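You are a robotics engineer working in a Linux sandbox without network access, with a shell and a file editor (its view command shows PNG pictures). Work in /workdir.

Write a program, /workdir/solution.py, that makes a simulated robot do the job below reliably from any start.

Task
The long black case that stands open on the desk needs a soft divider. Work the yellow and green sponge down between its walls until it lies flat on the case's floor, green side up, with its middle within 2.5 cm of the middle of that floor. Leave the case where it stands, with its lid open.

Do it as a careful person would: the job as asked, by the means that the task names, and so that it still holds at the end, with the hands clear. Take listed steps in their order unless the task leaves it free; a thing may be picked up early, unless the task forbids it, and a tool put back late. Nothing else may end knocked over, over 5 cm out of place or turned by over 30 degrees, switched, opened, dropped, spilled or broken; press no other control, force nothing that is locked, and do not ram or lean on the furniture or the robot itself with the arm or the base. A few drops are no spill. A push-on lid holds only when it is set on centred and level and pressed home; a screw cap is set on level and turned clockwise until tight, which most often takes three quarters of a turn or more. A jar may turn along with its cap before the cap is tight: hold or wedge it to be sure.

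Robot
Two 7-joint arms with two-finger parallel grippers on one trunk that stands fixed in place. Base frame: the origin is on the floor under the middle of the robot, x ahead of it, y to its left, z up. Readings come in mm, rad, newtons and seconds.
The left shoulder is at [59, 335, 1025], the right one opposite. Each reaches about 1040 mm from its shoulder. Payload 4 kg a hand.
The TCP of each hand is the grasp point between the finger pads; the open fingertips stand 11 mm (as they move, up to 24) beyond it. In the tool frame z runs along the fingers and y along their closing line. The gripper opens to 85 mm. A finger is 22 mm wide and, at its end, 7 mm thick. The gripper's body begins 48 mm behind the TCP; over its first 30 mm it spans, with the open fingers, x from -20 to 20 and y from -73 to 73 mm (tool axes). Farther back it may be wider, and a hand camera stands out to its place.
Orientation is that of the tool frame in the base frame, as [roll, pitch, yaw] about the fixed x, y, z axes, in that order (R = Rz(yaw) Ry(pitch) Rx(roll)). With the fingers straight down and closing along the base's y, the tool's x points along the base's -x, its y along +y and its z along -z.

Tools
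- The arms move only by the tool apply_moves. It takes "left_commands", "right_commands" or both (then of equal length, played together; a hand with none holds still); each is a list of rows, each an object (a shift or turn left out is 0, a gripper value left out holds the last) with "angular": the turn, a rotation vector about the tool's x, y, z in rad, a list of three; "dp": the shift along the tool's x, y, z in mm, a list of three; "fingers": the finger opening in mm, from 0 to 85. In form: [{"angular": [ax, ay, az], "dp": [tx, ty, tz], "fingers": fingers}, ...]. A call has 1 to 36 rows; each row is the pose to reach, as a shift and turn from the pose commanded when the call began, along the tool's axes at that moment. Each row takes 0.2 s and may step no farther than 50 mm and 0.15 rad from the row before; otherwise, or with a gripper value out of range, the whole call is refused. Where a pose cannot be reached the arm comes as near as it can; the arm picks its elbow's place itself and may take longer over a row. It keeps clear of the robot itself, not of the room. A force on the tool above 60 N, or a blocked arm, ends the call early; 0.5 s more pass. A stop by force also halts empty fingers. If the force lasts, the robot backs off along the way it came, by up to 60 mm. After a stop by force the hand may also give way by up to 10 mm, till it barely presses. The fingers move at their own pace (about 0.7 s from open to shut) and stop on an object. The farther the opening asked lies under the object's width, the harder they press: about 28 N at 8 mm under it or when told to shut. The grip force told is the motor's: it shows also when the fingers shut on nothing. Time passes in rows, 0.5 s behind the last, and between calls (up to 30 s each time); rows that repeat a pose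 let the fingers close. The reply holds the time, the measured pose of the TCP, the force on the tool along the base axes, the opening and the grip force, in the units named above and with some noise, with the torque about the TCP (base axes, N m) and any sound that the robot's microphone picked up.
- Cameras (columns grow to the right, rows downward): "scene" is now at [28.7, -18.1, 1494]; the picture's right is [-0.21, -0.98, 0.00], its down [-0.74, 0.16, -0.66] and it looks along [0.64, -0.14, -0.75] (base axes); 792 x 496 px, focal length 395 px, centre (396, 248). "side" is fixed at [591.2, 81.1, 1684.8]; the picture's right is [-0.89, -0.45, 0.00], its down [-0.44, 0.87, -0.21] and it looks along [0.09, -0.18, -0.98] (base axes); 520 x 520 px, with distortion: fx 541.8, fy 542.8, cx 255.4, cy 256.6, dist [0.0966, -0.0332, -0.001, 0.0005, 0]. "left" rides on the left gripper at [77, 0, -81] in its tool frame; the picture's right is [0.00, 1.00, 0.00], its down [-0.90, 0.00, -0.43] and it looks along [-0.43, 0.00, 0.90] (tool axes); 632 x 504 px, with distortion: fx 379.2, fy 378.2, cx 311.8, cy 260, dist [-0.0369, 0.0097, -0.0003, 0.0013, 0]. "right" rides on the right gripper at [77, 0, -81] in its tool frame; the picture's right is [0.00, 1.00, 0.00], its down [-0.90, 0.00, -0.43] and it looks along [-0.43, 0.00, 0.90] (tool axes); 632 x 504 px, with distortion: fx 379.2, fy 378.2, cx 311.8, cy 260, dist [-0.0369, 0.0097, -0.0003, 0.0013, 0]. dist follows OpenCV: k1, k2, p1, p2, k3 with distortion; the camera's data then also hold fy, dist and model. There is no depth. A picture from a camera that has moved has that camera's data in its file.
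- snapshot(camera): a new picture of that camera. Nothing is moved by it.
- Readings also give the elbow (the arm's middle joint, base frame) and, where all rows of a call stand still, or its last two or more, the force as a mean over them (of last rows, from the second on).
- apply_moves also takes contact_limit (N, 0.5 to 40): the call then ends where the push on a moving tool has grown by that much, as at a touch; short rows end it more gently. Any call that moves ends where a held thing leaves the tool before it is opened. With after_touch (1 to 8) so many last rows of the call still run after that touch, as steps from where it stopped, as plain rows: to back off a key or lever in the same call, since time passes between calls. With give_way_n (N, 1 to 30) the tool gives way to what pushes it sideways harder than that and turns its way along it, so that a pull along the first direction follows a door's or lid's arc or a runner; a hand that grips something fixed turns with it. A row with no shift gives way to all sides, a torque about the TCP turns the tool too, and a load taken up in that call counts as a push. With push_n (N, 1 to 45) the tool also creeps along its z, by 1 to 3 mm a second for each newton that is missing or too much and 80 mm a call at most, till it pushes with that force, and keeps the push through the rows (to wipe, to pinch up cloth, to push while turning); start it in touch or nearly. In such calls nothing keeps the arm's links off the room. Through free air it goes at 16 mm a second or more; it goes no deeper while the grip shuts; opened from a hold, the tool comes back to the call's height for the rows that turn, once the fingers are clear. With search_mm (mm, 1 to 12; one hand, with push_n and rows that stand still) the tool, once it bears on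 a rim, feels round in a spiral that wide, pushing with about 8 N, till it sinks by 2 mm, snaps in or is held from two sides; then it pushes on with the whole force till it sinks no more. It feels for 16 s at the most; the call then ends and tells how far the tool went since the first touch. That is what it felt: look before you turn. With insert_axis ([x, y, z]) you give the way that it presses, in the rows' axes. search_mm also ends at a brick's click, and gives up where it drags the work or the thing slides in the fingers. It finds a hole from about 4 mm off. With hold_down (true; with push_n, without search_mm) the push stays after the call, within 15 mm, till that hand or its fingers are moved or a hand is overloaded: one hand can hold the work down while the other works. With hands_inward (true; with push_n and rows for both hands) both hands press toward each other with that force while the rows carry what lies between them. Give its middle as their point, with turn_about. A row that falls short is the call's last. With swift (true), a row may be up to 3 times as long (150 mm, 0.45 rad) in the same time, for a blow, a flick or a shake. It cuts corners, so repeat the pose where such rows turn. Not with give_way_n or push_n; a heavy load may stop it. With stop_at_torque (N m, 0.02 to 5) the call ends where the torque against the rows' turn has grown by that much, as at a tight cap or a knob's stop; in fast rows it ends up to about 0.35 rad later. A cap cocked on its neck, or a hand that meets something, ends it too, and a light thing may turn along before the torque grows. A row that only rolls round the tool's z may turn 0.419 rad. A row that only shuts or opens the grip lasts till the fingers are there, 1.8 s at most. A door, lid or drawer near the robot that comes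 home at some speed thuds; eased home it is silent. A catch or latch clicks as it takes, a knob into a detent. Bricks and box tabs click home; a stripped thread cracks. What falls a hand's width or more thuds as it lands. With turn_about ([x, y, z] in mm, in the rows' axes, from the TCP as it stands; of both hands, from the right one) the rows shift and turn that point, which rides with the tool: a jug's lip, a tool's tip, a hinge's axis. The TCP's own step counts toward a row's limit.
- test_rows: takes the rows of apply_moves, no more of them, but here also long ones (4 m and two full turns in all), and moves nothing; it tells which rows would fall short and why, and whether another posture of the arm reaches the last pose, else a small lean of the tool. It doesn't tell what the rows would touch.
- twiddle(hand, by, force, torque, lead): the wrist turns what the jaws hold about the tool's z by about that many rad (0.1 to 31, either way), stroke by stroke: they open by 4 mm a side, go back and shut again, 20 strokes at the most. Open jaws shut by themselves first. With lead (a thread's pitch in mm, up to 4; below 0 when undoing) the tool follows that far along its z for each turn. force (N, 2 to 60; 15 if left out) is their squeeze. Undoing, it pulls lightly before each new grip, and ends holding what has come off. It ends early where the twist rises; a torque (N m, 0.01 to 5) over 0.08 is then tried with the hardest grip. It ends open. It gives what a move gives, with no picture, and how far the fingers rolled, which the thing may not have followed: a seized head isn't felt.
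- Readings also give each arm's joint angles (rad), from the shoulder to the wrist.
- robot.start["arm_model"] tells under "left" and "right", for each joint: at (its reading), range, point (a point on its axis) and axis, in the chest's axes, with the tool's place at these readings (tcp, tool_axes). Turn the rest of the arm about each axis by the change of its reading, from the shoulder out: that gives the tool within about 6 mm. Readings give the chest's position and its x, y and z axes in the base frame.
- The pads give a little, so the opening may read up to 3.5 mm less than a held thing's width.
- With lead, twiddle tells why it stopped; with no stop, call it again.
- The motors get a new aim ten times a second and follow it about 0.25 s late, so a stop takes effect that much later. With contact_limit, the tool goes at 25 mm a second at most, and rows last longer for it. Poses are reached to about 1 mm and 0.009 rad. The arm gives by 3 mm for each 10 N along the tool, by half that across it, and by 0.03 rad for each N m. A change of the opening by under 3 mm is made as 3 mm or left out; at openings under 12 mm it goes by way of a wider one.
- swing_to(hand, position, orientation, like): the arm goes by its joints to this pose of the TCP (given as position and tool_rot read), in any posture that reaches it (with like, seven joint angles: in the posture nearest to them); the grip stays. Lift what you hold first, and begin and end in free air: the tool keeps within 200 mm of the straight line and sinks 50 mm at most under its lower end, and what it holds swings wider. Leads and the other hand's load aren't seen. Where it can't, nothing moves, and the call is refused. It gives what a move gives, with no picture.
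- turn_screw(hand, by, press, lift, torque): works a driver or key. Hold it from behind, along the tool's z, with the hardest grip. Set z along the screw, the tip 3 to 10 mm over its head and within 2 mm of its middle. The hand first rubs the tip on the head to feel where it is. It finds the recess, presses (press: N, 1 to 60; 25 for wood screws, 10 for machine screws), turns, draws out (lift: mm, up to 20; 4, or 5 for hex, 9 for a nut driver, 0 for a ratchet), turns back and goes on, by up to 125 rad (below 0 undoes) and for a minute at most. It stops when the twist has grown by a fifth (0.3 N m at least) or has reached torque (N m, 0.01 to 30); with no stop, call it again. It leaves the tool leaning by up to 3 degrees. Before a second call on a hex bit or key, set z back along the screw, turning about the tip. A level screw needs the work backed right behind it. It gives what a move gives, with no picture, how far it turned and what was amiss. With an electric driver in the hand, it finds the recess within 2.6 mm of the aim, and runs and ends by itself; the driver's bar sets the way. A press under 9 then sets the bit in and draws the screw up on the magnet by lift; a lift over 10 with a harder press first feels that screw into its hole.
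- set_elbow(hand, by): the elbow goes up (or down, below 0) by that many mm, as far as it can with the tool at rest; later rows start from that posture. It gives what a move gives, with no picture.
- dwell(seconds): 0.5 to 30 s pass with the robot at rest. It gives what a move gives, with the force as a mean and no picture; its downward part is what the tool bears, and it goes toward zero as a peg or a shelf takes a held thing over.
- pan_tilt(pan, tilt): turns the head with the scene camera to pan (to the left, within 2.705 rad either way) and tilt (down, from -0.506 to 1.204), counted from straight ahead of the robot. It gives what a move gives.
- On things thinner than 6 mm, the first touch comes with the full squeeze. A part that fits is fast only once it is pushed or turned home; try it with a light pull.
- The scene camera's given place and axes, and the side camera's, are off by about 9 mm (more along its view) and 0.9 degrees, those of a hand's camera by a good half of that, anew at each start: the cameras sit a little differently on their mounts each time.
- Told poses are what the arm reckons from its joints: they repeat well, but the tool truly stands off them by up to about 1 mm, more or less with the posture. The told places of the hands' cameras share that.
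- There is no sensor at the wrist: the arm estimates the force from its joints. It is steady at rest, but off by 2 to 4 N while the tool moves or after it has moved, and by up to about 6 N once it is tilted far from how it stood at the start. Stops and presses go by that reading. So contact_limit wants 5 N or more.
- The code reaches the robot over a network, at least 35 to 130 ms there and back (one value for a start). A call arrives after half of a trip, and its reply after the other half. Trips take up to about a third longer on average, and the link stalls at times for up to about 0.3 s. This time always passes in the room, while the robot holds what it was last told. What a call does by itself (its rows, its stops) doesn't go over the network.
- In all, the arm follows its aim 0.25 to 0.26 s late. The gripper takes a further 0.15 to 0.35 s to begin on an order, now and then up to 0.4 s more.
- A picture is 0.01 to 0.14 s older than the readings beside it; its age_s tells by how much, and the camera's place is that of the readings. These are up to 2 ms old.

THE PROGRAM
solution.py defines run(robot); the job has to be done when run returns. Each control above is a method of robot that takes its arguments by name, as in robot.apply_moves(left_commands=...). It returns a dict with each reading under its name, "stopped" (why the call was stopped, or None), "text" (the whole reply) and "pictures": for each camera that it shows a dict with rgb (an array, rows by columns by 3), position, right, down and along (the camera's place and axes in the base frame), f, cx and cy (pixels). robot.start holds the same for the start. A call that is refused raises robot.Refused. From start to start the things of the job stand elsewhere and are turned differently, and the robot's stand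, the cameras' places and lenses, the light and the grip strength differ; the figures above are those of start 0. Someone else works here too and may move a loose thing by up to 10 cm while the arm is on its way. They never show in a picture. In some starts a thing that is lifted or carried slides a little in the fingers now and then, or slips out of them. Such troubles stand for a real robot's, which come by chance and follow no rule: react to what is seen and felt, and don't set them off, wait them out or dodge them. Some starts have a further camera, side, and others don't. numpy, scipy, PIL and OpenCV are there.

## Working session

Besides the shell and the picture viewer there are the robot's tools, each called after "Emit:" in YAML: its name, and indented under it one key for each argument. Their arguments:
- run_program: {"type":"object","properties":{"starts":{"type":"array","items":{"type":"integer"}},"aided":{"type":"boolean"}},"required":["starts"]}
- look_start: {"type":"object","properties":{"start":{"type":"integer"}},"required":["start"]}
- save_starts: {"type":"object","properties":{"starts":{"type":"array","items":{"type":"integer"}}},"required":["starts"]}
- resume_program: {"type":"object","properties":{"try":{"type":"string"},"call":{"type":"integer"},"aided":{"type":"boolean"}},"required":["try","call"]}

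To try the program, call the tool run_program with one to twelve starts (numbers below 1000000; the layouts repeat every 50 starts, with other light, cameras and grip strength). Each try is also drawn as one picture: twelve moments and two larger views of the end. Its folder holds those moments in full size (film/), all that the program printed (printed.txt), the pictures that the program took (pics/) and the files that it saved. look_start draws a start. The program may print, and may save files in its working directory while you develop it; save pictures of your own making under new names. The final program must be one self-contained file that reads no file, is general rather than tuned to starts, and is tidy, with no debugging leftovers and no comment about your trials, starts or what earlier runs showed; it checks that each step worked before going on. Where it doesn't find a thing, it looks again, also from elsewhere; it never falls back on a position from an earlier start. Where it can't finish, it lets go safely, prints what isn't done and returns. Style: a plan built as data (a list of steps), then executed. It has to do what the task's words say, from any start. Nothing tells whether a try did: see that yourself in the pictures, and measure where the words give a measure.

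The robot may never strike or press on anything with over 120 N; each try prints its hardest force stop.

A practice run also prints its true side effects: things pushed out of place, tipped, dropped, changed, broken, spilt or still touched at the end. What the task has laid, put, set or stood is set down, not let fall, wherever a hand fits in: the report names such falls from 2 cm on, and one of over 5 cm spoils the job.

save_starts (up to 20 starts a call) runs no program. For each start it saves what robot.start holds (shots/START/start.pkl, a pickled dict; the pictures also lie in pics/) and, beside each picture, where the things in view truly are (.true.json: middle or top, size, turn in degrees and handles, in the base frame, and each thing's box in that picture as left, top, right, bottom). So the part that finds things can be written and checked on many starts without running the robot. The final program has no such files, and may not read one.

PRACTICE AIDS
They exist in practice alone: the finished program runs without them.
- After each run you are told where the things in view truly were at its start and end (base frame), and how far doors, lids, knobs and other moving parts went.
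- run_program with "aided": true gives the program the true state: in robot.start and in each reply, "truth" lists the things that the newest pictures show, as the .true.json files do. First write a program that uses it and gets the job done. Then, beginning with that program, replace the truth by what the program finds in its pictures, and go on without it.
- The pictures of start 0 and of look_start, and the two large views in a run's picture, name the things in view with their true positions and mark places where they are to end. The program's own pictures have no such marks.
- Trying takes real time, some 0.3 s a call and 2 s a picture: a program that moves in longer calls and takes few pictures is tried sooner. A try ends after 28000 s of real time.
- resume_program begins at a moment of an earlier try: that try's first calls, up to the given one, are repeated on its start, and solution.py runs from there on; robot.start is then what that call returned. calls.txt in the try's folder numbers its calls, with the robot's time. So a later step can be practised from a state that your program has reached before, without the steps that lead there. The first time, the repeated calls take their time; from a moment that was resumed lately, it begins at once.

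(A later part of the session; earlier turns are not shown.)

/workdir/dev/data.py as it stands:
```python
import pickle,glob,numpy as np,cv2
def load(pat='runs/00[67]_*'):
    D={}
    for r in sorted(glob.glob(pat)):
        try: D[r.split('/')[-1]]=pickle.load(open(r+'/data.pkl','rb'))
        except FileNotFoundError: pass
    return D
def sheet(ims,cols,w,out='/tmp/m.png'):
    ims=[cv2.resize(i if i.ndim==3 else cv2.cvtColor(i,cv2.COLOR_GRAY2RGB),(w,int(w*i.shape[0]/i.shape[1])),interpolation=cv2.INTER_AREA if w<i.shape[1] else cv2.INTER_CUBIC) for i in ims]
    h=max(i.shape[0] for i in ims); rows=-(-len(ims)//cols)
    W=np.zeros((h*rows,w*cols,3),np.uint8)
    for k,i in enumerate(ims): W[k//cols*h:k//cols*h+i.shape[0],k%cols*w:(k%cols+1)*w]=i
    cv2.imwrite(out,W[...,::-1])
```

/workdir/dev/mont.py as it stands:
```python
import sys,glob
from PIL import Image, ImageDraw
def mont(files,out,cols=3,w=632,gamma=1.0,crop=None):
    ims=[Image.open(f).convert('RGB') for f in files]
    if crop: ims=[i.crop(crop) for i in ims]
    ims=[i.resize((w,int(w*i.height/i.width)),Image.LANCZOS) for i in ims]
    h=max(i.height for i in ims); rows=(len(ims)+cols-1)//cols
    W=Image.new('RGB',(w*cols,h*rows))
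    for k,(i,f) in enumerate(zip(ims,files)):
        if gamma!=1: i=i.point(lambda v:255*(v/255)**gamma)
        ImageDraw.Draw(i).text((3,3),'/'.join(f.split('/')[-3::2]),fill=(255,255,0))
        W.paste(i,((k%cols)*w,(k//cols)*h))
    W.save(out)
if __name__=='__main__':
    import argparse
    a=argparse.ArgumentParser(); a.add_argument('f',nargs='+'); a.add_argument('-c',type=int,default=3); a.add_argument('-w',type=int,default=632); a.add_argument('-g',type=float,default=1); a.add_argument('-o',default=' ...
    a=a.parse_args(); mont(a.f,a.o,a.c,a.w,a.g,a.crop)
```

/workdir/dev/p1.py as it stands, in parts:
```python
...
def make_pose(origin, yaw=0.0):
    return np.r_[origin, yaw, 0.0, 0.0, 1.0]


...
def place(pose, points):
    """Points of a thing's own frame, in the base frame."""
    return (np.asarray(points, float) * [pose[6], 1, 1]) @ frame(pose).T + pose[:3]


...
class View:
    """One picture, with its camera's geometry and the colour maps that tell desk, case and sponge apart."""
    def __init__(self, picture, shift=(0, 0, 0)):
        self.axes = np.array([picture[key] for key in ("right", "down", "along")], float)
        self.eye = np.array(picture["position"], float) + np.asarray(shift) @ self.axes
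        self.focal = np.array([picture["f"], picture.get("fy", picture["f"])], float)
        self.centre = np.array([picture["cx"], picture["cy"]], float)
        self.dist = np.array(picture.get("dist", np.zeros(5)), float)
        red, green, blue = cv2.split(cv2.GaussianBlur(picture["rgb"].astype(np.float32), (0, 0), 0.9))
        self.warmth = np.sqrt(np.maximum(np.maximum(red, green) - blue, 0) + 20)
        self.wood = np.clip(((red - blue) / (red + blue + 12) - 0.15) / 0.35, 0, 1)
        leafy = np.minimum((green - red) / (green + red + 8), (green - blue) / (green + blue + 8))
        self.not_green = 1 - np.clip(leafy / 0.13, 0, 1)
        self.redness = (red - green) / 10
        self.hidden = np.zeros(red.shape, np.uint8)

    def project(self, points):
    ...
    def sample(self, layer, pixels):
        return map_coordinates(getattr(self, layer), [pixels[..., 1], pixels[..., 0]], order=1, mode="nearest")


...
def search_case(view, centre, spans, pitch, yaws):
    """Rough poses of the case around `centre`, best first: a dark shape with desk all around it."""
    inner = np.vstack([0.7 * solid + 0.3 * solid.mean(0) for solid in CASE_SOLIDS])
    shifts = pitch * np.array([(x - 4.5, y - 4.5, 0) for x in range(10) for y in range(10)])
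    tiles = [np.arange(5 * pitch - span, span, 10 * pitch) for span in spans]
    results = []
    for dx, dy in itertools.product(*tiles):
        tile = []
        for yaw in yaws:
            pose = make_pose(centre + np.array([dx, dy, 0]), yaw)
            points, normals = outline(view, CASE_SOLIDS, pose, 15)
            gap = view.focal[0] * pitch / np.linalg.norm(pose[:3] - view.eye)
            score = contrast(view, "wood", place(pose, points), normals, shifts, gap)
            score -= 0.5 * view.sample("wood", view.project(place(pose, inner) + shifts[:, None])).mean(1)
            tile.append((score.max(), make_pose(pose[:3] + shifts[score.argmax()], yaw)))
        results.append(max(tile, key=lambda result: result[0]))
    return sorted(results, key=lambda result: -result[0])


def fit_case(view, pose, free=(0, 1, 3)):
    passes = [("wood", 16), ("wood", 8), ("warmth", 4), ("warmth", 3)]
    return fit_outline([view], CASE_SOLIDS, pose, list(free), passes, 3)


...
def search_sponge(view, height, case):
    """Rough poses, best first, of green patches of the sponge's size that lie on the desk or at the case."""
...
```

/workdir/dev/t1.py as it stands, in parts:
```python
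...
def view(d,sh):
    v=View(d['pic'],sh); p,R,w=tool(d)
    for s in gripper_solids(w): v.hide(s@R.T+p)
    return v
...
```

```bash
cd /workdir; head -24 runs/010_start53/log.txt; echo -----; cat runs/010_start18/log.txt; ls runs/010_start53/pics/*.png | head -14; ls runs/010_start18/pics/*.png | tr '\n' ' '
```

```text
ready t=0
survey t=15
    fit_case [ 759.7 -483.9  750.     0.9    0.     0.    96. ] 0.43 951
measure t=16
    mount_shift [12.6 -8.4  3.5] 0.28
    mount_shift [-5.3 -1.6  0. ] 0.60
    mount_shift [-5.  -1.3  0.1] 0.90
    fit_case [ 773.4 -520.   783.1   -2.8    0.     0.    96. ] 0.38 501
    fit_case [ 772.1 -538.   772.4   -3.3    0.     0.    96. ] 0.39 495
    fit_case [ 769.7 -517.4  774.6   -2.5    0.     0.    96. ] 0.40 507
    fit_case [ 776.4 -516.   770.1   -2.9    0.     0.    96. ] 0.37 510
!! Setback('the case could not be measured')
survey t=41
    fit_case [ 759.8 -483.8  750.     1.     0.     0.    96. ] 0.44 951
measure t=46
    fit_case [ 771.5 -535.5  775.5   -3.3    0.     0.    96. ] 0.41 489
    fit_case [ 774.6 -519.8  781.5   -2.7    0.     0.    96. ] 0.39 510
    fit_case [ 770.3 -519.4  780.2   -2.6    0.     0.    96. ] 0.41 495
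    fit_case [ 776.8 -515.9  770.6   -2.8    0.     0.    96. ] 0.38 510
!! Setback('the case could not be measured')
survey t=64
    fit_case [ 760.  -484.2  750.     0.6    0.     0.    96. ] 0.42 951
measure t=70
    fit_case [ 773.7 -520.6  784.9   -2.4    0.     0.    96. ] 0.42 495
-----
ready t=0
survey t=16
    fit_case [870.4 -88.4 750.    0.9   0.    0.   96. ] 0.95 948
measure t=17
    mount_shift [-1.1 -1.2 11.3] 0.49
    mount_shift [ 0.4 -1.5  7.3] 0.93
    fit_case [849.8 -98.3 750.3  -0.3   0.    0.   96. ] 0.99 582
    fit_sponge [863.9  65.7 782.3  -0.    0.    0.   96. ] 1.00 308
take t=33
    fit_sponge [863.9  65.1 782.3  -0.1   0.    0.   96. ] 1.00 308
    fit_sponge [863.6  64.7 782.3  -0.2   0.    0.   96. ] 0.91 224
    fit_sponge [865.7  62.2 794.7  -1.9  -0.1  -0.3  96. ] 0.78 100
!! Setback('the sponge sits badly in the hand')
    hold left 27 [-5.4  0.   0. ] 4.6
survey t=64
    fit_case [869.9 -88.4 750.3   0.9   0.    0.   96. ] 0.95 948
measure t=69
    fit_case [849.5 -98.6 750.   -0.3   0.    0.   96. ] 0.97 609
    fit_sponge [865.7  66.9 782.   -2.6   0.    0.   96. ] 1.00 308
take t=82
    fit_sponge [865.8  66.4 782.   -2.8   0.    0.   96. ] 0.99 210
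    fit_sponge [865.6  65.8 782.   -2.3   0.    0.   96. ] 1.00 198
    fit_sponge [870.2  66.9 801.3  -7.4   0.2   0.1  96. ] 1.00 100
    check_hold [ 4.4  0.8 -1.3  9.6  0.   0.   0. ]
    hold left 65 [-10.9   0.    0. ] 4.7
restage t=96
    fit_sponge [ 837.4 -299.5  801.1  -30.9   -0.2   -0.1   96. ] 1.00 100
    check_hold [ 4.7 -0.7 -0.7  9.5  0.   0.   0. ]
measure t=114
    mount_shift [3.7 4.7 3. ] 0.49
    mount_shift [ 1.   2.5 -6.2] 0.69
    mount_shift [ 1.   3.6 -5.5] 0.60
    mount_shift [ 0.5  2.9 -5.7] 0.83
    mount_shift [ 0.7  2.8 -6. ] 0.88
    fit_case [850.4 -94.1 749.8  -0.5   0.    0.   96. ] 1.00 564
    fit_sponge [ 840.3 -300.2  781.8  -27.3    0.     0.    96. ] 1.00 308
take t=138
    fit_sponge [ 840.2 -300.9  781.8  -27.3    0.     0.    96. ] 1.00 308
    fit_sponge [ 839.8 -301.1  781.8  -27.3    0.     0.    96. ] 1.00 234
    fit_sponge [ 841.9 -302.2  797.9  -27.    -0.1    0.    96. ] 0.92 102
    check_hold [ 1.6 -0.6 -3.9  0.3  0.   0.   0. ]
    hold right 25 [-5.1  0.   0. ] 5.5
bring t=150
    fit_sponge [ 848.5 -301.9  849.5   -0.2    0.     0.1   96. ] 0.92 102
    check_hold [ 1.9 -0.1 -4.   0.4  0.   0.   0. ]
    case_has_left False
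    case_has_left False
    hold right 25 [-5.1  0.   0. ] 5.2
wedge t=158
    fit_sponge [850.5 -94.1 849.2   0.3   0.    0.1  96. ] 0.92 102
    check_hold [ 2.  -0.  -4.9  0.5  0.   0.   0. ]
    fit_case [850.5 -94.8 749.8  -0.5   0.    0.   96. ] 0.98 255
    case_has_left False
press t=167
    fit_case [847.8 -94.5 749.7  -0.5   0.    0.   96. ] 1.00 561
    fit_sponge [848.6 -94.1 794.7  -0.4   9.3  -0.4  90.9] 0.96 632
    fit_case [847.7 -94.7 749.7  -0.5   0.    0.   96. ] 0.97 417
    fit_case [847.8 -94.8 749.7  -0.5   0.    0.   96. ] 0.98 438
    fit_case [847.9 -94.9 749.7  -0.5   0.    0.   96. ] 0.97 417
    fit_case [848.5 -93.8 749.7  -0.8   0.    0.   96. ] 0.88 447
    fit_case [848.  -94.2 749.6  -0.5   0.    0.   96. ] 0.99 567
    fit_sponge [845.8 -93.9 787.9  -0.3   0.4  -0.2  94.7] 0.96 624
withdraw t=214
runs/010_start53/pics/000_left.png
runs/010_start53/pics/000_right.png
runs/010_start53/pics/000_scene.png
runs/010_start53/pics/000_side.png
runs/010_start53/pics/006_scene.png
runs/010_start53/pics/009_right.png
runs/010_start53/pics/011_right.png
runs/010_start53/pics/013_right.png
runs/010_start53/pics/017_right.png
runs/010_start53/pics/022_right.png
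runs/010_start53/pics/026_right.png
runs/010_start53/pics/031_right.png
runs/010_start53/pics/036_scene.png
runs/010_start53/pics/040_right.png
runs/010_start18/pics/000_left.png runs/010_start18/pics/000_right.png runs/010_start18/pics/000_scene.png runs/010_start18/pics/000_side.png runs/010_start18/pics/006_scene.png runs/010_start18/pics/009_left.png runs/010_start18/pics/011_left.png runs/010_start18/pics/015_left.png runs/010_start18/pics/018_left.png runs/010_start18/pics/022_left.png runs/010_start18/pics/024_left.png runs/010_start18/pics/029_left.png runs/010_start18/pics/038_scene.png runs/010_start18/pics/043_left.png runs/010_start18/pics/046_left.png runs/010_start18/pics/050_left.png runs/010_start18/pics/052_left.png runs/010_start18/pics/057_left.png runs/010_start18/pics/062_left.png runs/010_start18/pics/071_right.png runs/010_start18/pics/073_right.png runs/010_start18/pics/076_right.png runs/010_start18/pics/078_right.png runs/010_start18/pics/080_right.png runs/010_start18/pics/084_right.png runs/010_start18/pics/087_right.png runs/010_start18/pics/092_right.png runs/010_start18/pics/094_right.png runs/010_start18/pics/099_right.png runs/010_start18/pics/102_right.png runs/010_start18/pics/103_scene.png runs/010_start18/pics/106_right.png runs/010_start18/pics/115_right.png runs/010_start18/pics/118_right.png runs/010_start18/pics/121_right.png runs/010_start18/pics/127_right.png runs/010_start18/pics/132_right.png runs/010_start18/pics/139_right.png runs/010_start18/pics/148_right.png runs/010_start18/pics/150_right.png 
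```

View /workdir/runs/010_start53/pics/006_scene.png

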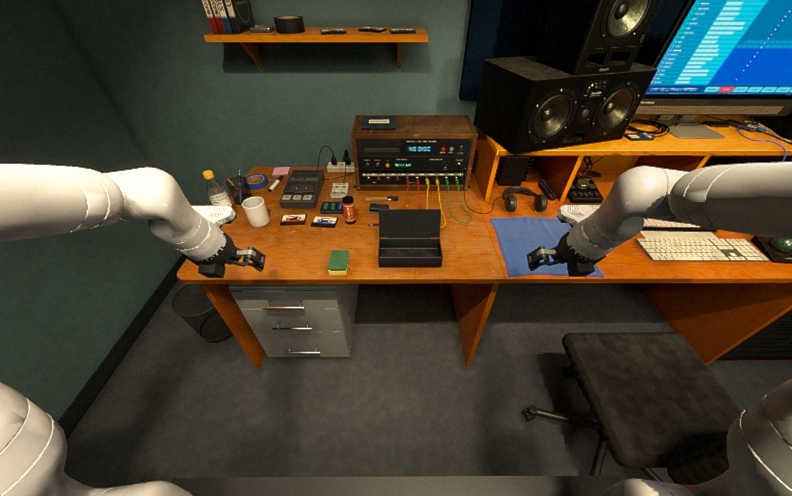

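```bash
cd /workdir; sed -n 14,62p runs/010_start18/calls.txt | tr '\n' ';'; python dev/mont.py runs/010_start18/pics/0{22,24,29,46,50,52,57,62}_left.png runs/010_start18/pics/087_right.png -c 3 -w 560 -g 0.8; cat runs/010_start18/pics/0{24,29}_left.json
```

```text
14 32.7 s snapshot;15 47.6 s apply_moves;16 49.4 s apply_moves;17 49.4 s snapshot;18 52.2 s apply_moves;19 52.3 s snapshot;20 53.9 s apply_moves;21 55.5 s apply_moves;22 56.6 s apply_moves;23 56.7 s snapshot;24 58.5 s apply_moves;25 60.7 s apply_moves;26 63.2 s apply_moves;27 64.4 s apply_moves;28 68.2 s apply_moves;29 69.2 s pan_tilt;30 69.2 s snapshot;31 72.5 s apply_moves;32 76.7 s apply_moves;33 77.9 s apply_moves;34 77.9 s snapshot;35 79.5 s apply_moves;36 81.7 s apply_moves;37 81.7 s snapshot;38 87.7 s apply_moves;39 89.4 s apply_moves;40 89.5 s snapshot;41 92.5 s apply_moves;42 92.5 s snapshot;43 94.1 s apply_moves;44 95.2 s apply_moves;45 96.4 s apply_moves;46 96.4 s snapshot;47 99.1 s apply_moves;48 103.8 s apply_moves;49 106.3 s apply_moves;50 106.4 s snapshot;51 108.2 s apply_moves;52 109.8 s apply_moves;53 112.3 s apply_moves;54 113.5 s apply_moves;55 118.7 s apply_moves;56 121.8 s apply_moves;57 121.9 s snapshot;58 124.3 s apply_moves;59 124.3 s snapshot;60 126.3 s apply_moves;61 126.3 s snapshot;62 128.6 s apply_moves;{"position": [890.7, 58.0, 891.0], "right": [-0.2555, -0.9668, -0.0006], "down": [-0.9664, 0.2554, -0.0283], "along": [0.0275, -0.0066, -0.9996], "f": 379.2, "cx": 311.8, "cy": 260.0, "fy": 378.2, "dist": [-0.0369, 0.0097, -0.0003, 0.0013, 0], "model": "radial", "age_s": 0.102}{"position": [890.2, 58.3, 910.4], "right": [-0.2631, -0.9648, 0.0027], "down": [-0.9643, 0.2629, -0.03], "along": [0.0282, -0.0104, -0.9996], "f": 379.2, "cx": 311.8, "cy": 260.0, "fy": 378.2, "dist": [-0.0369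, 0.0097, -0.0003, 0.0013, 0], "model": "radial", "age_s": 0.106}
```

View /tmp/m.png

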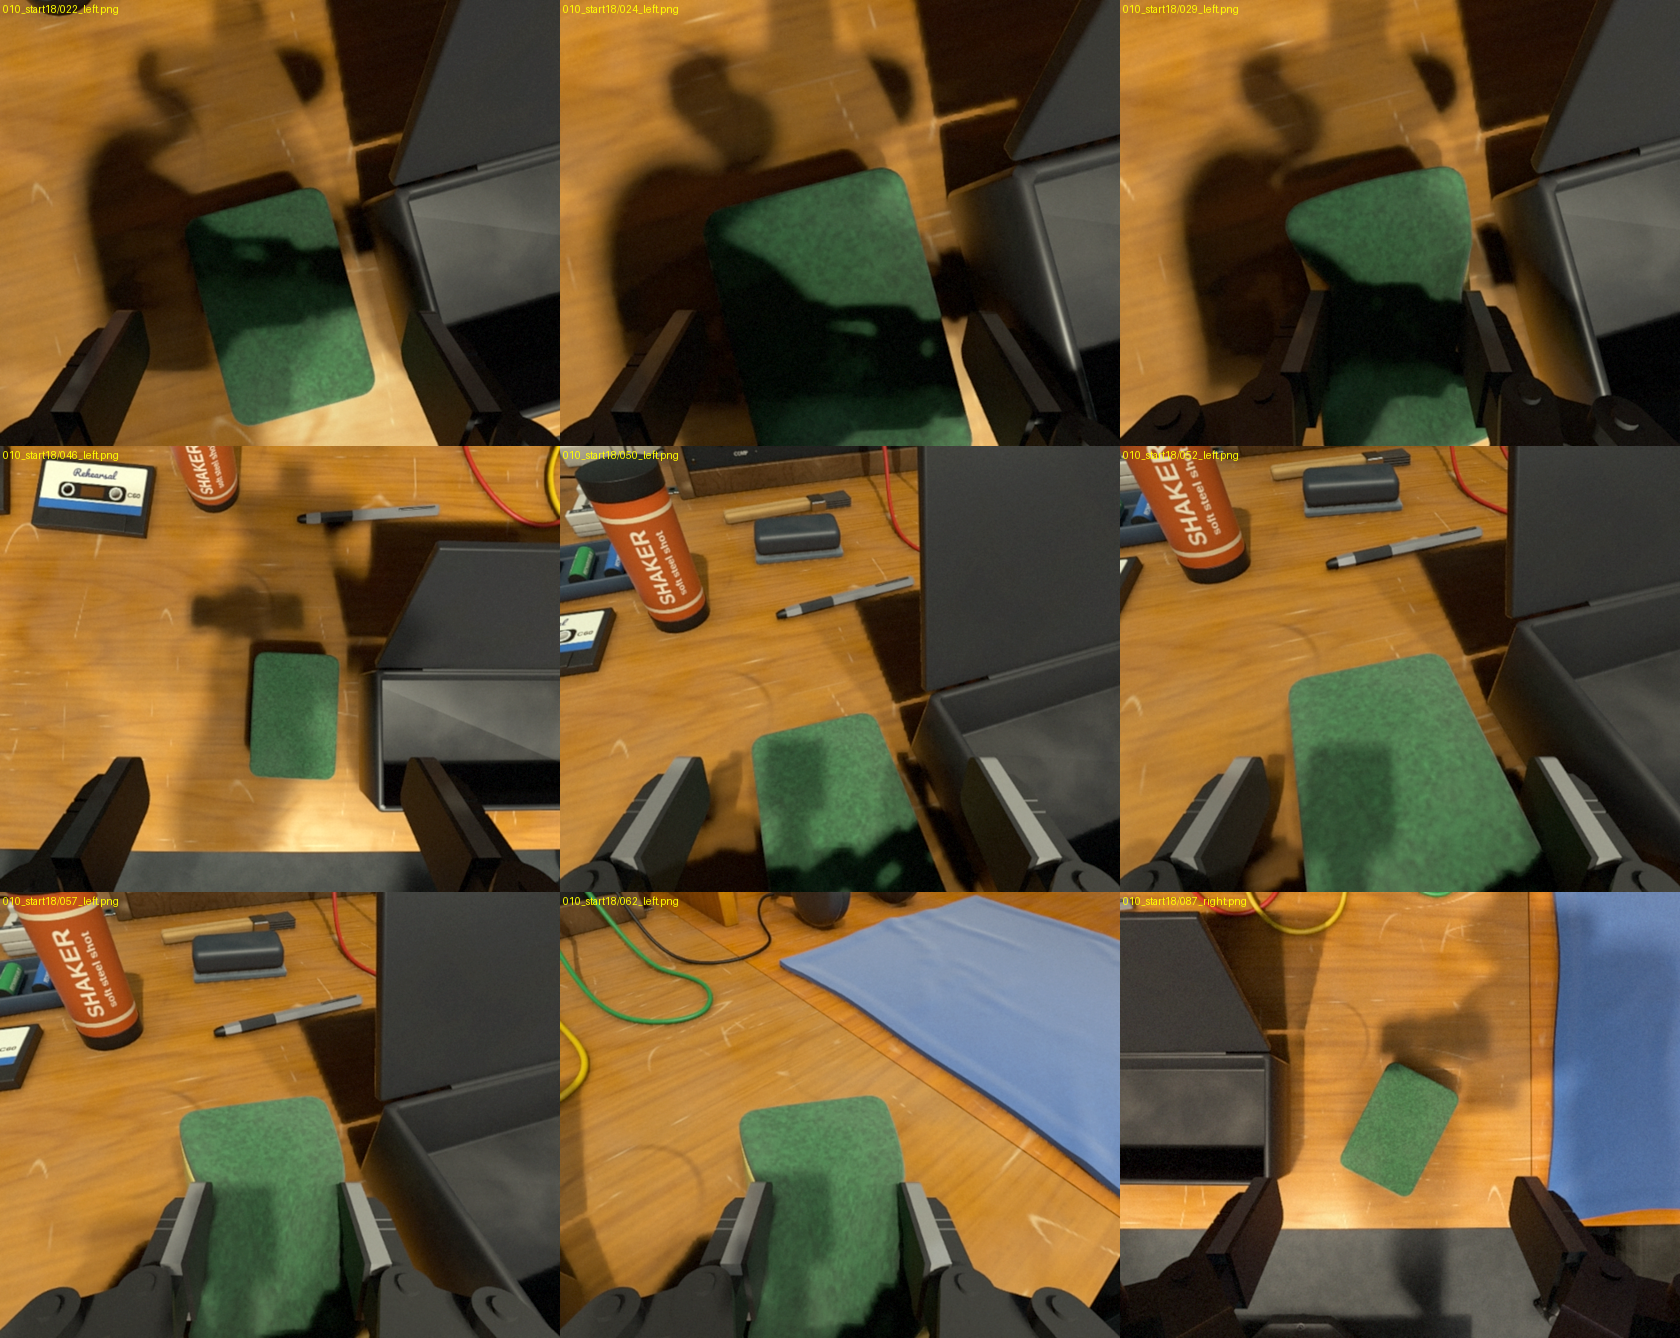

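Emit:
save_starts:
  starts: [50,51,52,53,54,55,56,57,58,59,60,61,62,63,64,65,66,67,68,69]

```text
shots/50: start.pkl, pics/000_scene.true.json, pics/000_right.true.json, pics/000_left.true.json, pics/000_side.true.json
shots/51: start.pkl, pics/000_scene.true.json, pics/000_right.true.json, pics/000_left.true.json, pics/000_side.true.json
shots/52: start.pkl, pics/000_scene.true.json, pics/000_right.true.json, pics/000_left.true.json, pics/000_side.true.json
shots/53: start.pkl, pics/000_scene.true.json, pics/000_right.true.json, pics/000_left.true.json, pics/000_side.true.json
shots/54: start.pkl, pics/000_scene.true.json, pics/000_right.true.json, pics/000_left.true.json, pics/000_side.true.json
shots/55: start.pkl, pics/000_scene.true.json, pics/000_right.true.json, pics/000_left.true.json, pics/000_side.true.json
shots/56: start.pkl, pics/000_scene.true.json, pics/000_right.true.json, pics/000_left.true.json, pics/000_side.true.json
shots/57: start.pkl, pics/000_scene.true.json, pics/000_right.true.json, pics/000_left.true.json, pics/000_side.true.json
shots/58: start.pkl, pics/000_scene.true.json, pics/000_right.true.json, pics/000_left.true.json, pics/000_side.true.json
shots/59: start.pkl, pics/000_scene.true.json, pics/000_right.true.json, pics/000_left.true.json, pics/000_side.true.json
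shots/60: start.pkl, pics/000_scene.true.json, pics/000_right.true.json, pics/000_left.true.json, pics/000_side.true.json
shots/61: start.pkl, pics/000_scene.true.json, pics/000_right.true.json, pics/000_left.true.json, pics/000_side.true.json
shots/62: start.pkl, pics/000_scene.true.json, pics/000_right.true.json, pics/000_left.true.json, pics/000_side.true.json
shots/63: start.pkl, pics/000_scene.true.json, pics/000_right.true.json, pics/000_left.true.json, pics/000_side.true.json
shots/64: start.pkl, pics/000_scene.true.json, pics/000_right.true.json, pics/000_left.true.json, pics/000_side.true.json
shots/65: start.pkl, pics/000_scene.true.json, pics/000_right.true.json, pics/000_left.true.json, pics/000_side.true.json
shots/66: start.pkl, pics/000_scene.true.json, pics/000_right.true.json, pics/000_left.true.json, pics/000_side.true.json
shots/67: start.pkl, pics/000_scene.true.json, pics/000_right.true.json, pics/000_left.true.json, pics/000_side.true.json
shots/68: start.pkl, pics/000_scene.true.json, pics/000_right.true.json, pics/000_left.true.json, pics/000_side.true.json
shots/69: start.pkl, pics/000_scene.true.json, pics/000_right.true.json, pics/000_left.true.json, pics/000_side.true.json
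```

Emit:
save_starts:
  starts: [1000,1001,1002,1003,1004,1005,1006,1007,1008,1009,1010,1011,1012,1013,1014,1015,1016,1017,1018,1019]

```text
shots/1000: start.pkl, pics/000_scene.true.json, pics/000_right.true.json, pics/000_left.true.json, pics/000_side.true.json
shots/1001: start.pkl, pics/000_scene.true.json, pics/000_right.true.json, pics/000_left.true.json, pics/000_side.true.json
shots/1002: start.pkl, pics/000_scene.true.json, pics/000_right.true.json, pics/000_left.true.json, pics/000_side.true.json
shots/1003: start.pkl, pics/000_scene.true.json, pics/000_right.true.json, pics/000_left.true.json, pics/000_side.true.json
shots/1004: start.pkl, pics/000_scene.true.json, pics/000_right.true.json, pics/000_left.true.json, pics/000_side.true.json
shots/1005: start.pkl, pics/000_scene.true.json, pics/000_right.true.json, pics/000_left.true.json, pics/000_side.true.json
shots/1006: start.pkl, pics/000_scene.true.json, pics/000_right.true.json, pics/000_left.true.json, pics/000_side.true.json
shots/1007: start.pkl, pics/000_scene.true.json, pics/000_right.true.json, pics/000_left.true.json, pics/000_side.true.json
shots/1008: start.pkl, pics/000_scene.true.json, pics/000_right.true.json, pics/000_left.true.json, pics/000_side.true.json
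shots/1009: start.pkl, pics/000_scene.true.json, pics/000_right.true.json, pics/000_left.true.json, pics/000_side.true.json
shots/1010: start.pkl, pics/000_scene.true.json, pics/000_right.true.json, pics/000_left.true.json, pics/000_side.true.json
shots/1011: start.pkl, pics/000_scene.true.json, pics/000_right.true.json, pics/000_left.true.json, pics/000_side.true.json
shots/1012: start.pkl, pics/000_scene.true.json, pics/000_right.true.json, pics/000_left.true.json, pics/000_side.true.json
shots/1013: start.pkl, pics/000_scene.true.json, pics/000_right.true.json, pics/000_left.true.json, pics/000_side.true.json
shots/1014: start.pkl, pics/000_scene.true.json, pics/000_right.true.json, pics/000_left.true.json, pics/000_side.true.json
shots/1015: start.pkl, pics/000_scene.true.json, pics/000_right.true.json, pics/000_left.true.json, pics/000_side.true.json
shots/1016: start.pkl, pics/000_scene.true.json, pics/000_right.true.json, pics/000_left.true.json, pics/000_side.true.json
shots/1017: start.pkl, pics/000_scene.true.json, pics/000_right.true.json, pics/000_left.true.json, pics/000_side.true.json
shots/1018: start.pkl, pics/000_scene.true.json, pics/000_right.true.json, pics/000_left.true.json, pics/000_side.true.json
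shots/1019: start.pkl, pics/000_scene.true.json, pics/000_right.true.json, pics/000_left.true.json, pics/000_side.true.json
```

Emit:
save_starts:
  starts: [77700,77701,77702,77703,77704,77705,77706,77707,77708,77709,77710,77711,77712,77713,77714,77715,77716,77717,77718,77719]

```text
shots/77700: start.pkl, pics/000_scene.true.json, pics/000_right.true.json, pics/000_left.true.json, pics/000_side.true.json
shots/77701: start.pkl, pics/000_scene.true.json, pics/000_right.true.json, pics/000_left.true.json, pics/000_side.true.json
shots/77702: start.pkl, pics/000_scene.true.json, pics/000_right.true.json, pics/000_left.true.json, pics/000_side.true.json
shots/77703: start.pkl, pics/000_scene.true.json, pics/000_right.true.json, pics/000_left.true.json, pics/000_side.true.json
shots/77704: start.pkl, pics/000_scene.true.json, pics/000_right.true.json, pics/000_left.true.json, pics/000_side.true.json
shots/77705: start.pkl, pics/000_scene.true.json, pics/000_right.true.json, pics/000_left.true.json, pics/000_side.true.json
shots/77706: start.pkl, pics/000_scene.true.json, pics/000_right.true.json, pics/000_left.true.json, pics/000_side.true.json
shots/77707: start.pkl, pics/000_scene.true.json, pics/000_right.true.json, pics/000_left.true.json, pics/000_side.true.json
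shots/77708: start.pkl, pics/000_scene.true.json, pics/000_right.true.json, pics/000_left.true.json, pics/000_side.true.json
shots/77709: start.pkl, pics/000_scene.true.json, pics/000_right.true.json, pics/000_left.true.json, pics/000_side.true.json
shots/77710: start.pkl, pics/000_scene.true.json, pics/000_right.true.json, pics/000_left.true.json, pics/000_side.true.json
shots/77711: start.pkl, pics/000_scene.true.json, pics/000_right.true.json, pics/000_left.true.json, pics/000_side.true.json
shots/77712: start.pkl, pics/000_scene.true.json, pics/000_right.true.json, pics/000_left.true.json, pics/000_side.true.json
shots/77713: start.pkl, pics/000_scene.true.json, pics/000_right.true.json, pics/000_left.true.json, pics/000_side.true.json
shots/77714: start.pkl, pics/000_scene.true.json, pics/000_right.true.json, pics/000_left.true.json, pics/000_side.true.json
shots/77715: start.pkl, pics/000_scene.true.json, pics/000_right.true.json, pics/000_left.true.json, pics/000_side.true.json
shots/77716: start.pkl, pics/000_scene.true.json, pics/000_right.true.json, pics/000_left.true.json, pics/000_side.true.json
shots/77717: start.pkl, pics/000_scene.true.json, pics/000_right.true.json, pics/000_left.true.json, pics/000_side.true.json
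shots/77718: start.pkl, pics/000_scene.true.json, pics/000_right.true.json, pics/000_left.true.json, pics/000_side.true.json
shots/77719: start.pkl, pics/000_scene.true.json, pics/000_right.true.json, pics/000_left.true.json, pics/000_side.true.json
```

```bash
cd /workdir; nproc; python - <<'EOF'
import json,glob
t=json.load(open('shots/53/pics/000_scene.true.json')); print(str(t)[:1200])
EOF
python dev/mont.py $(ls shots/777*/pics/000_scene.png | head -20) -c 5 -w 380 --crop 150 100 650 400
```

```text
2
{'time_s': 0.0, 'things': [{'name': 'sponge', 'centre': [763.0, 197.0, 766.0], 'corners': [[808.0, 167.0, 779.0], [808.0, 227.0, 753.0], [718.0, 227.0, 753.0], [718.0, 167.0, 753.0]], 'top_z': 782.0, 'box': [337, 258, 360, 283]}, {'name': 'microphone case inside', 'top': [800.0, -50.0, 755.0], 'size': [210.0, 90.0], 'yaw': -90.0}]}
```

View /tmp/m.png

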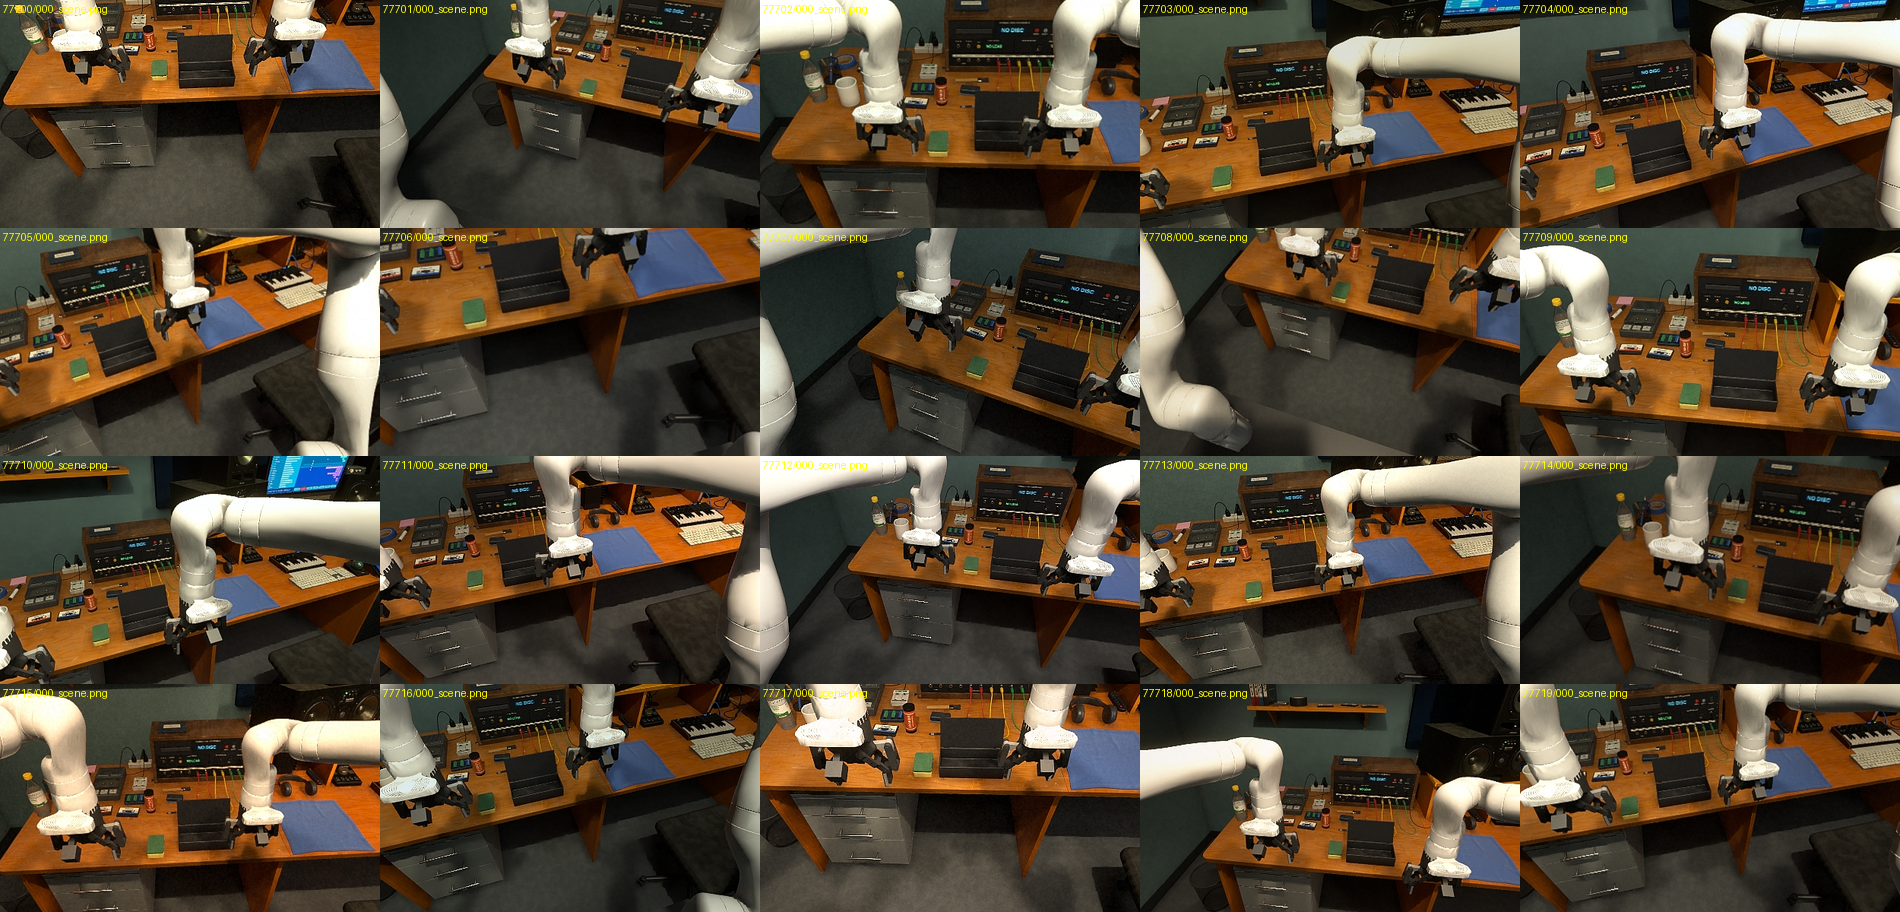

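```bash
cd /workdir; cat > dev/t6.py <<'EOF'
import sys,json,glob,time; sys.path.insert(0,'dev')
from data import *; import p1; from p1 import *
np.set_printoptions(precision=2,suppress=True,linewidth=170)
def pic(f):
    d=json.load(open(f[:-4]+'.json')); d['rgb']=cv2.imread(f)[...,::-1].copy(); return d
def truth(n):
    for f in glob.glob('shots/%d/pics/*.true.json'%(n%50))+glob.glob('shots/%d/pics/*.true.json'%(n%50+50)):
        T={t['name']:t for t in json.load(open(f))['things']}
        if 'microphone case inside' in T and 'sponge' in T: return np.array(T['microphone case inside']['top'])-[0,0,5],np.array(T['sponge']['centre'])
def items(which):
    if which=='runs': return [(f,int(f.split('start')[1].split('/')[0])) for f in sorted(glob.glob('runs/*/pics/006_scene.png')) if int(f[5:8])>=8]
    return [(f,int(f.split('/')[1])) for f in sorted(glob.glob('shots/*/pics/000_scene.png'))]
def one(a):
    f,n=a; v=View(pic(f)); c,s=truth(n)
    r=search_case(v,np.array([800,0,750]),(300,600),10,np.radians(np.arange(-60,61,10)))
    near=[x for x in r if np.linalg.norm(x[1][:2]-c[:2])<50]; far=[x for x in r if np.linalg.norm(x[1][:2]-c[:2])>120]
    a=near[0] if near else (-9,make_pose(c)); b=far[0]
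    pa,sa,_=fit_case(v,a[1]); pb,sb,_=fit_case(v,b[1])
    sp=search_sponge(v,782,pa)
    return f,a[0],sa,b[0],sb,b[1][:2],len(sp),(np.linalg.norm(sp[0][:2]-s[:2]) if sp else -1)
if __name__=='__main__':
    from multiprocessing import Pool
    cv2.setNumThreads(1)
    with Pool(2) as P: R=P.map(one,items(sys.argv[1]))
    R.sort(key=lambda r:r[1]-r[3])
    for r in R[:int(sys.argv[2])]: print('%-36s true %.2f sup %.2f | other %.2f sup %.2f at %s | sponge %d %.0f'%r)
    A=np.array([r[1:5] for r in R]); print(len(R),'mean',A.mean(0),'min',A.min(0),'max',A.max(0)); print('sponge bad',[(r[0].split('/')[1],round(r[7])) for r in R if not 0<=r[7]<45])
EOF
python dev/t6.py runs 8
```

```text
runs/010_start53/pics/006_scene.png  true 0.36 sup 0.59 | other 0.43 sup 0.43 at [ 755. -455.] | sponge 1 11
runs/010_start15/pics/006_scene.png  true 0.44 sup 0.84 | other 0.43 sup 0.45 at [ 695. -555.] | sponge 2 20
runs/009_start4/pics/006_scene.png   true 0.45 sup 0.78 | other 0.42 sup 0.47 at [ 695. -555.] | sponge 1 31
runs/009_start11/pics/006_scene.png  true 0.55 sup 0.91 | other 0.50 sup 0.50 at [ 755. -525.] | sponge 1 38
runs/010_start13/pics/006_scene.png  true 0.61 sup 0.75 | other 0.46 sup 0.33 at [ 745. -495.] | sponge 1 26
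runs/009_start6/pics/006_scene.png   true 0.58 sup 0.50 | other 0.42 sup 0.45 at [ 695. -545.] | sponge 1 23
runs/010_start10/pics/006_scene.png  true 0.52 sup 0.75 | other 0.37 sup 0.29 at [ 795. -575.] | sponge 1 7
runs/010_start16/pics/006_scene.png  true 0.58 sup 0.96 | other 0.43 sup 0.45 at [ 705. -515.] | sponge 1 19
26 mean [0.63 0.87 0.42 0.42] min [0.36 0.5  0.32 0.27] max [0.74 0.97 0.51 0.55]
sponge bad []
```

```bash
cd /workdir; cat > dev/t7.py <<'EOF'
import sys; sys.path.insert(0,'dev')
from t6 import *
ims=[]
for f in ['runs/010_start53','runs/010_start15','runs/009_start4','runs/009_start6','runs/009_start2']:
    p=pic(f+'/pics/006_scene.png'); v=View(p); c,s=truth(int(f.split('start')[1]))
    u,w=v.project(c+[30,0,50]).astype(int); sl=np.s_[w-70:w+70,u-110:u+150]
    r,g,b=cv2.split(cv2.GaussianBlur(p['rgb'].astype(np.float32),(0,0),0.9))
    ims+=[p['rgb'][sl],(v.wood[sl]*255).astype(np.uint8),np.clip(((r-b)/(r+b+12))[sl]*300,0,255).astype(np.uint8),np.clip((r-b)[sl]*2,0,255).astype(np.uint8)]
    print(f,p['rgb'][w-5:w+5,u-10:u+10].mean((0,1)),p['rgb'][w+5:w+15,u-60:u-50].mean((0,1)))
sheet(ims,4,450)
EOF
python dev/t7.py
```

```text
runs/010_start53 [41.18 36.4  30.32] [190.86 107.6   29.41]
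runs/010_start15 [37.19 33.42 26.55] [109.76 101.33  49.94]
runs/009_start4 [52.63 44.3  37.33] [221.45 119.97  34.47]
runs/009_start6 [36.42 35.63 34.76] [172.18 104.12  37.64]
runs/009_start2 [41.42 38.38 33.59] [182.61 105.03  30.5 ]
```

View /tmp/m.png

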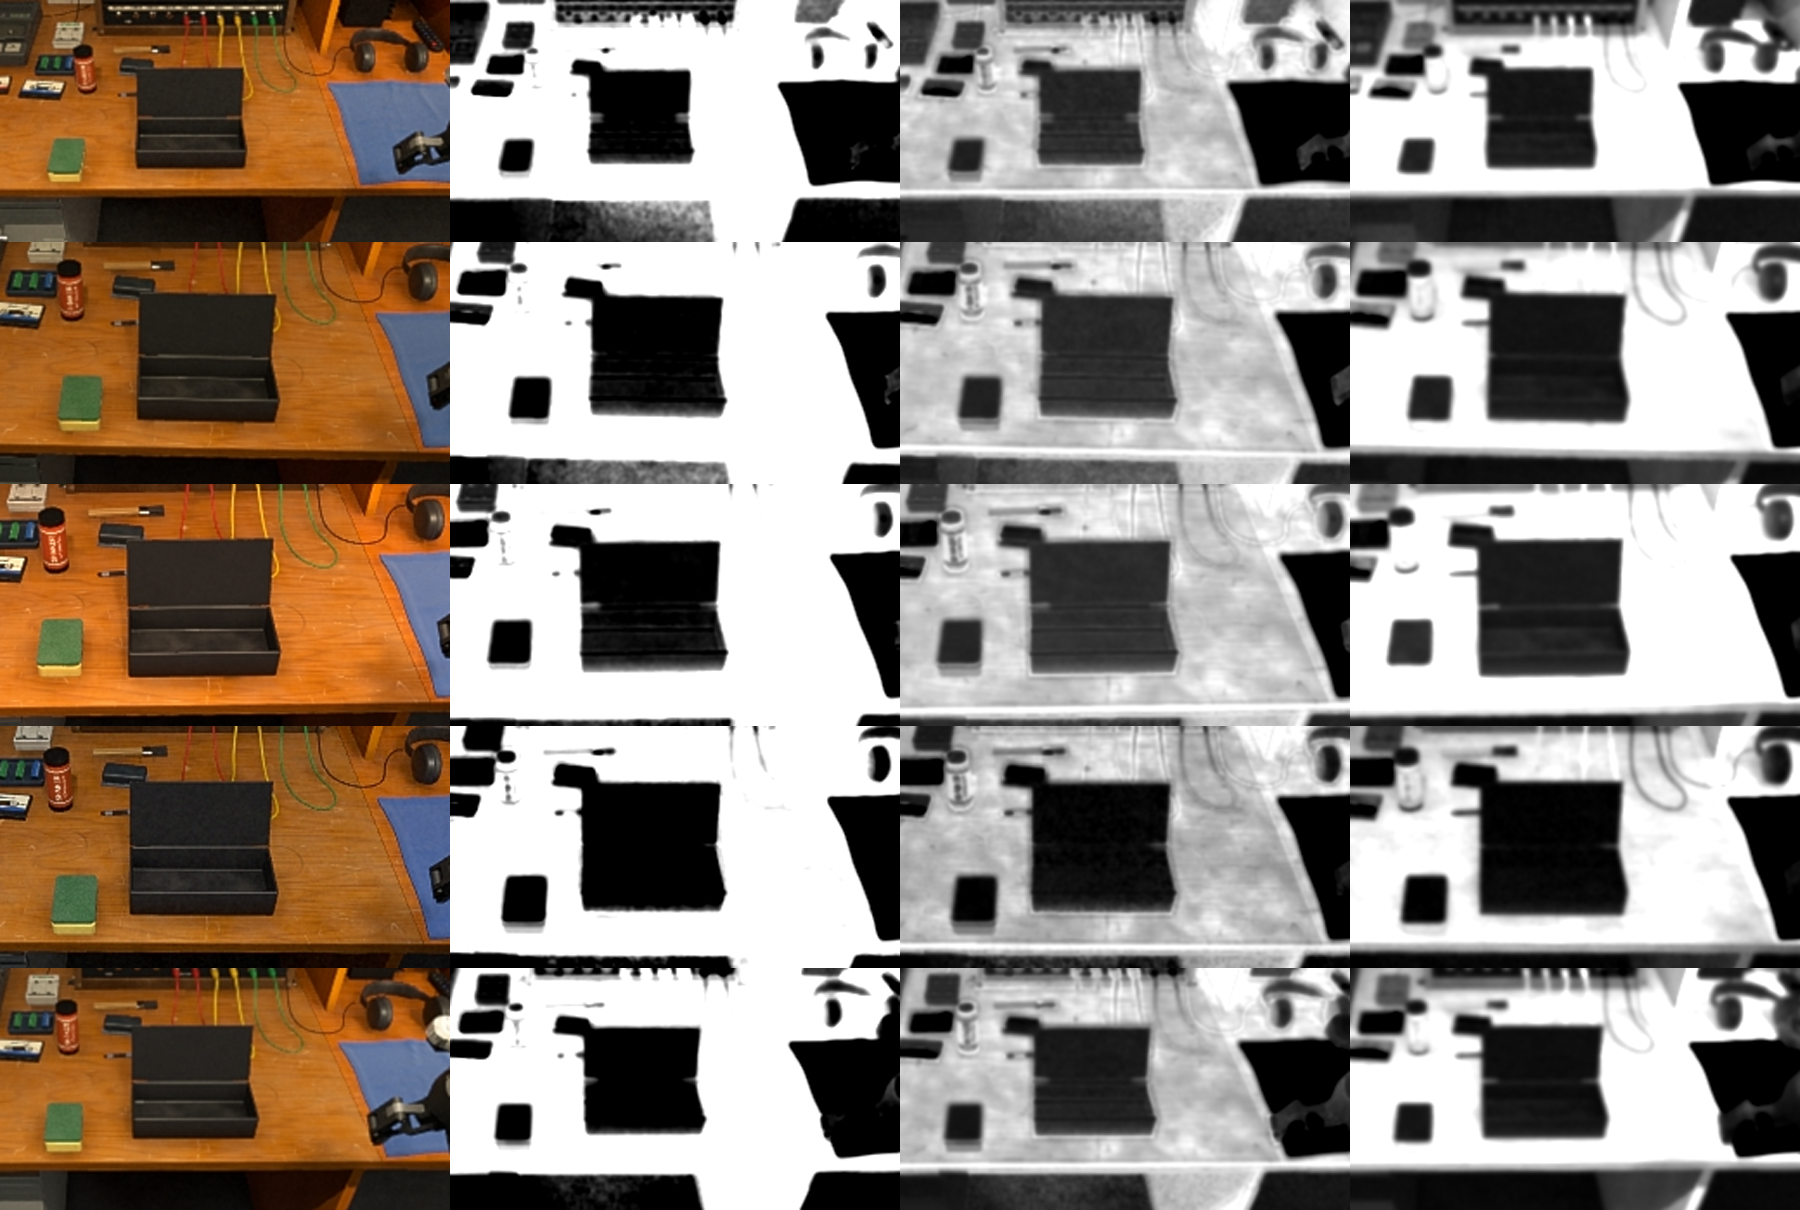

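```bash
cd /workdir; python - <<'EOF'
p1=open('dev/p1.py').read()
def rep(s,a,b):
    assert s.count(a)==1,(s.count(a),a); return s.replace(a,b)
p1=rep(p1,'''        self.wood = np.clip(((red - blue) / (red + blue + 12) - 0.15) / 0.35, 0, 1)
''','''        tint = (red - blue) / (red + blue + 12)
        self.wood = np.clip((tint - 0.15) / 0.35, 0, 1)
        self.not_grey = np.maximum(self.wood, np.clip((-tint - 0.08) / 0.15, 0, 1))
''')
p1=rep(p1,'gap = view.focal[0] * pitch /','gap = view.focal[0] * 2 * pitch /')
p1=rep(p1,'score -= 0.5 * view.sample("wood", view.project(place(pose, inner)','score -= view.sample("not_grey", view.project(place(pose, inner)')
open('dev/p1.py','w').write(p1)
EOF
python dev/t6.py runs 5; python dev/t6.py shots 14
```

```text
runs/010_start18/pics/006_scene.png  true 0.79 sup 0.95 | other 0.41 sup 0.38 at [505. -75.] | sponge 1 19
runs/010_start51/pics/006_scene.png  true 0.83 sup 0.96 | other 0.42 sup 0.36 at [505. -65.] | sponge 1 26
runs/008_start1/pics/006_scene.png   true 0.83 sup 0.95 | other 0.39 sup 0.36 at [505. -75.] | sponge 1 17
runs/010_start10/pics/006_scene.png  true 0.78 sup 0.75 | other 0.28 sup 0.28 at [505. 195.] | sponge 1 7
runs/009_start10/pics/006_scene.png  true 0.78 sup 0.76 | other 0.28 sup 0.28 at [505. 195.] | sponge 1 7
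26 mean [0.79 0.87 0.23 0.29] min [0.68 0.5  0.11 0.12] max [0.83 0.97 0.42 0.38]
sponge bad []
shots/77715/pics/000_scene.png       true 0.46 sup 0.92 | other 0.30 sup 0.21 at [865. 455.] | sponge 1 8
shots/1/pics/000_scene.png           true 0.62 sup 0.72 | other 0.38 sup 0.36 at [505. -65.] | sponge 1 14
shots/13/pics/000_scene.png          true 0.69 sup 0.57 | other 0.44 sup 0.28 at [835. 345.] | sponge 1 29
shots/1013/pics/000_scene.png        true 0.68 sup 0.87 | other 0.42 sup 0.33 at [1085. -435.] | sponge 1 16
shots/1011/pics/000_scene.png        true 0.60 sup 0.84 | other 0.33 sup 0.31 at [505. 365.] | sponge 1 26
shots/77711/pics/000_scene.png       true 0.60 sup 0.74 | other 0.33 sup 0.23 at [885. 595.] | sponge 1 12
shots/11/pics/000_scene.png          true 0.67 sup 0.81 | other 0.39 sup 0.38 at [825. 385.] | sponge 1 37
shots/53/pics/000_scene.png          true 0.65 sup 0.60 | other 0.37 sup 0.27 at [805. 545.] | sponge 1 11
shots/12/pics/000_scene.png          true 0.66 sup 0.64 | other 0.37 sup 0.28 at [555. 275.] | sponge 1 28
shots/77710/pics/000_scene.png       true 0.76 sup 0.90 | other 0.47 sup 0.71 at [505. 505.] | sponge 1 12
shots/60/pics/000_scene.png          true 0.71 sup 0.46 | other 0.42 sup 0.21 at [565. 285.] | sponge 1 25
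shots/1001/pics/000_scene.png        true 0.70 sup 0.47 | other 0.41 sup 0.36 at [515. -85.] | sponge 1 39
shots/1019/pics/000_scene.png        true 0.67 sup 0.83 | other 0.37 sup 0.30 at [835. 475.] | sponge 1 9
shots/77703/pics/000_scene.png       true 0.71 sup 0.94 | other 0.41 sup 0.31 at [535. 375.] | sponge 2 18
80 mean [0.73 0.83 0.35 0.3 ] min [0.46 0.46 0.26 0.14] max [0.85 0.97 0.47 0.74]
sponge bad [('5', -1)]
```

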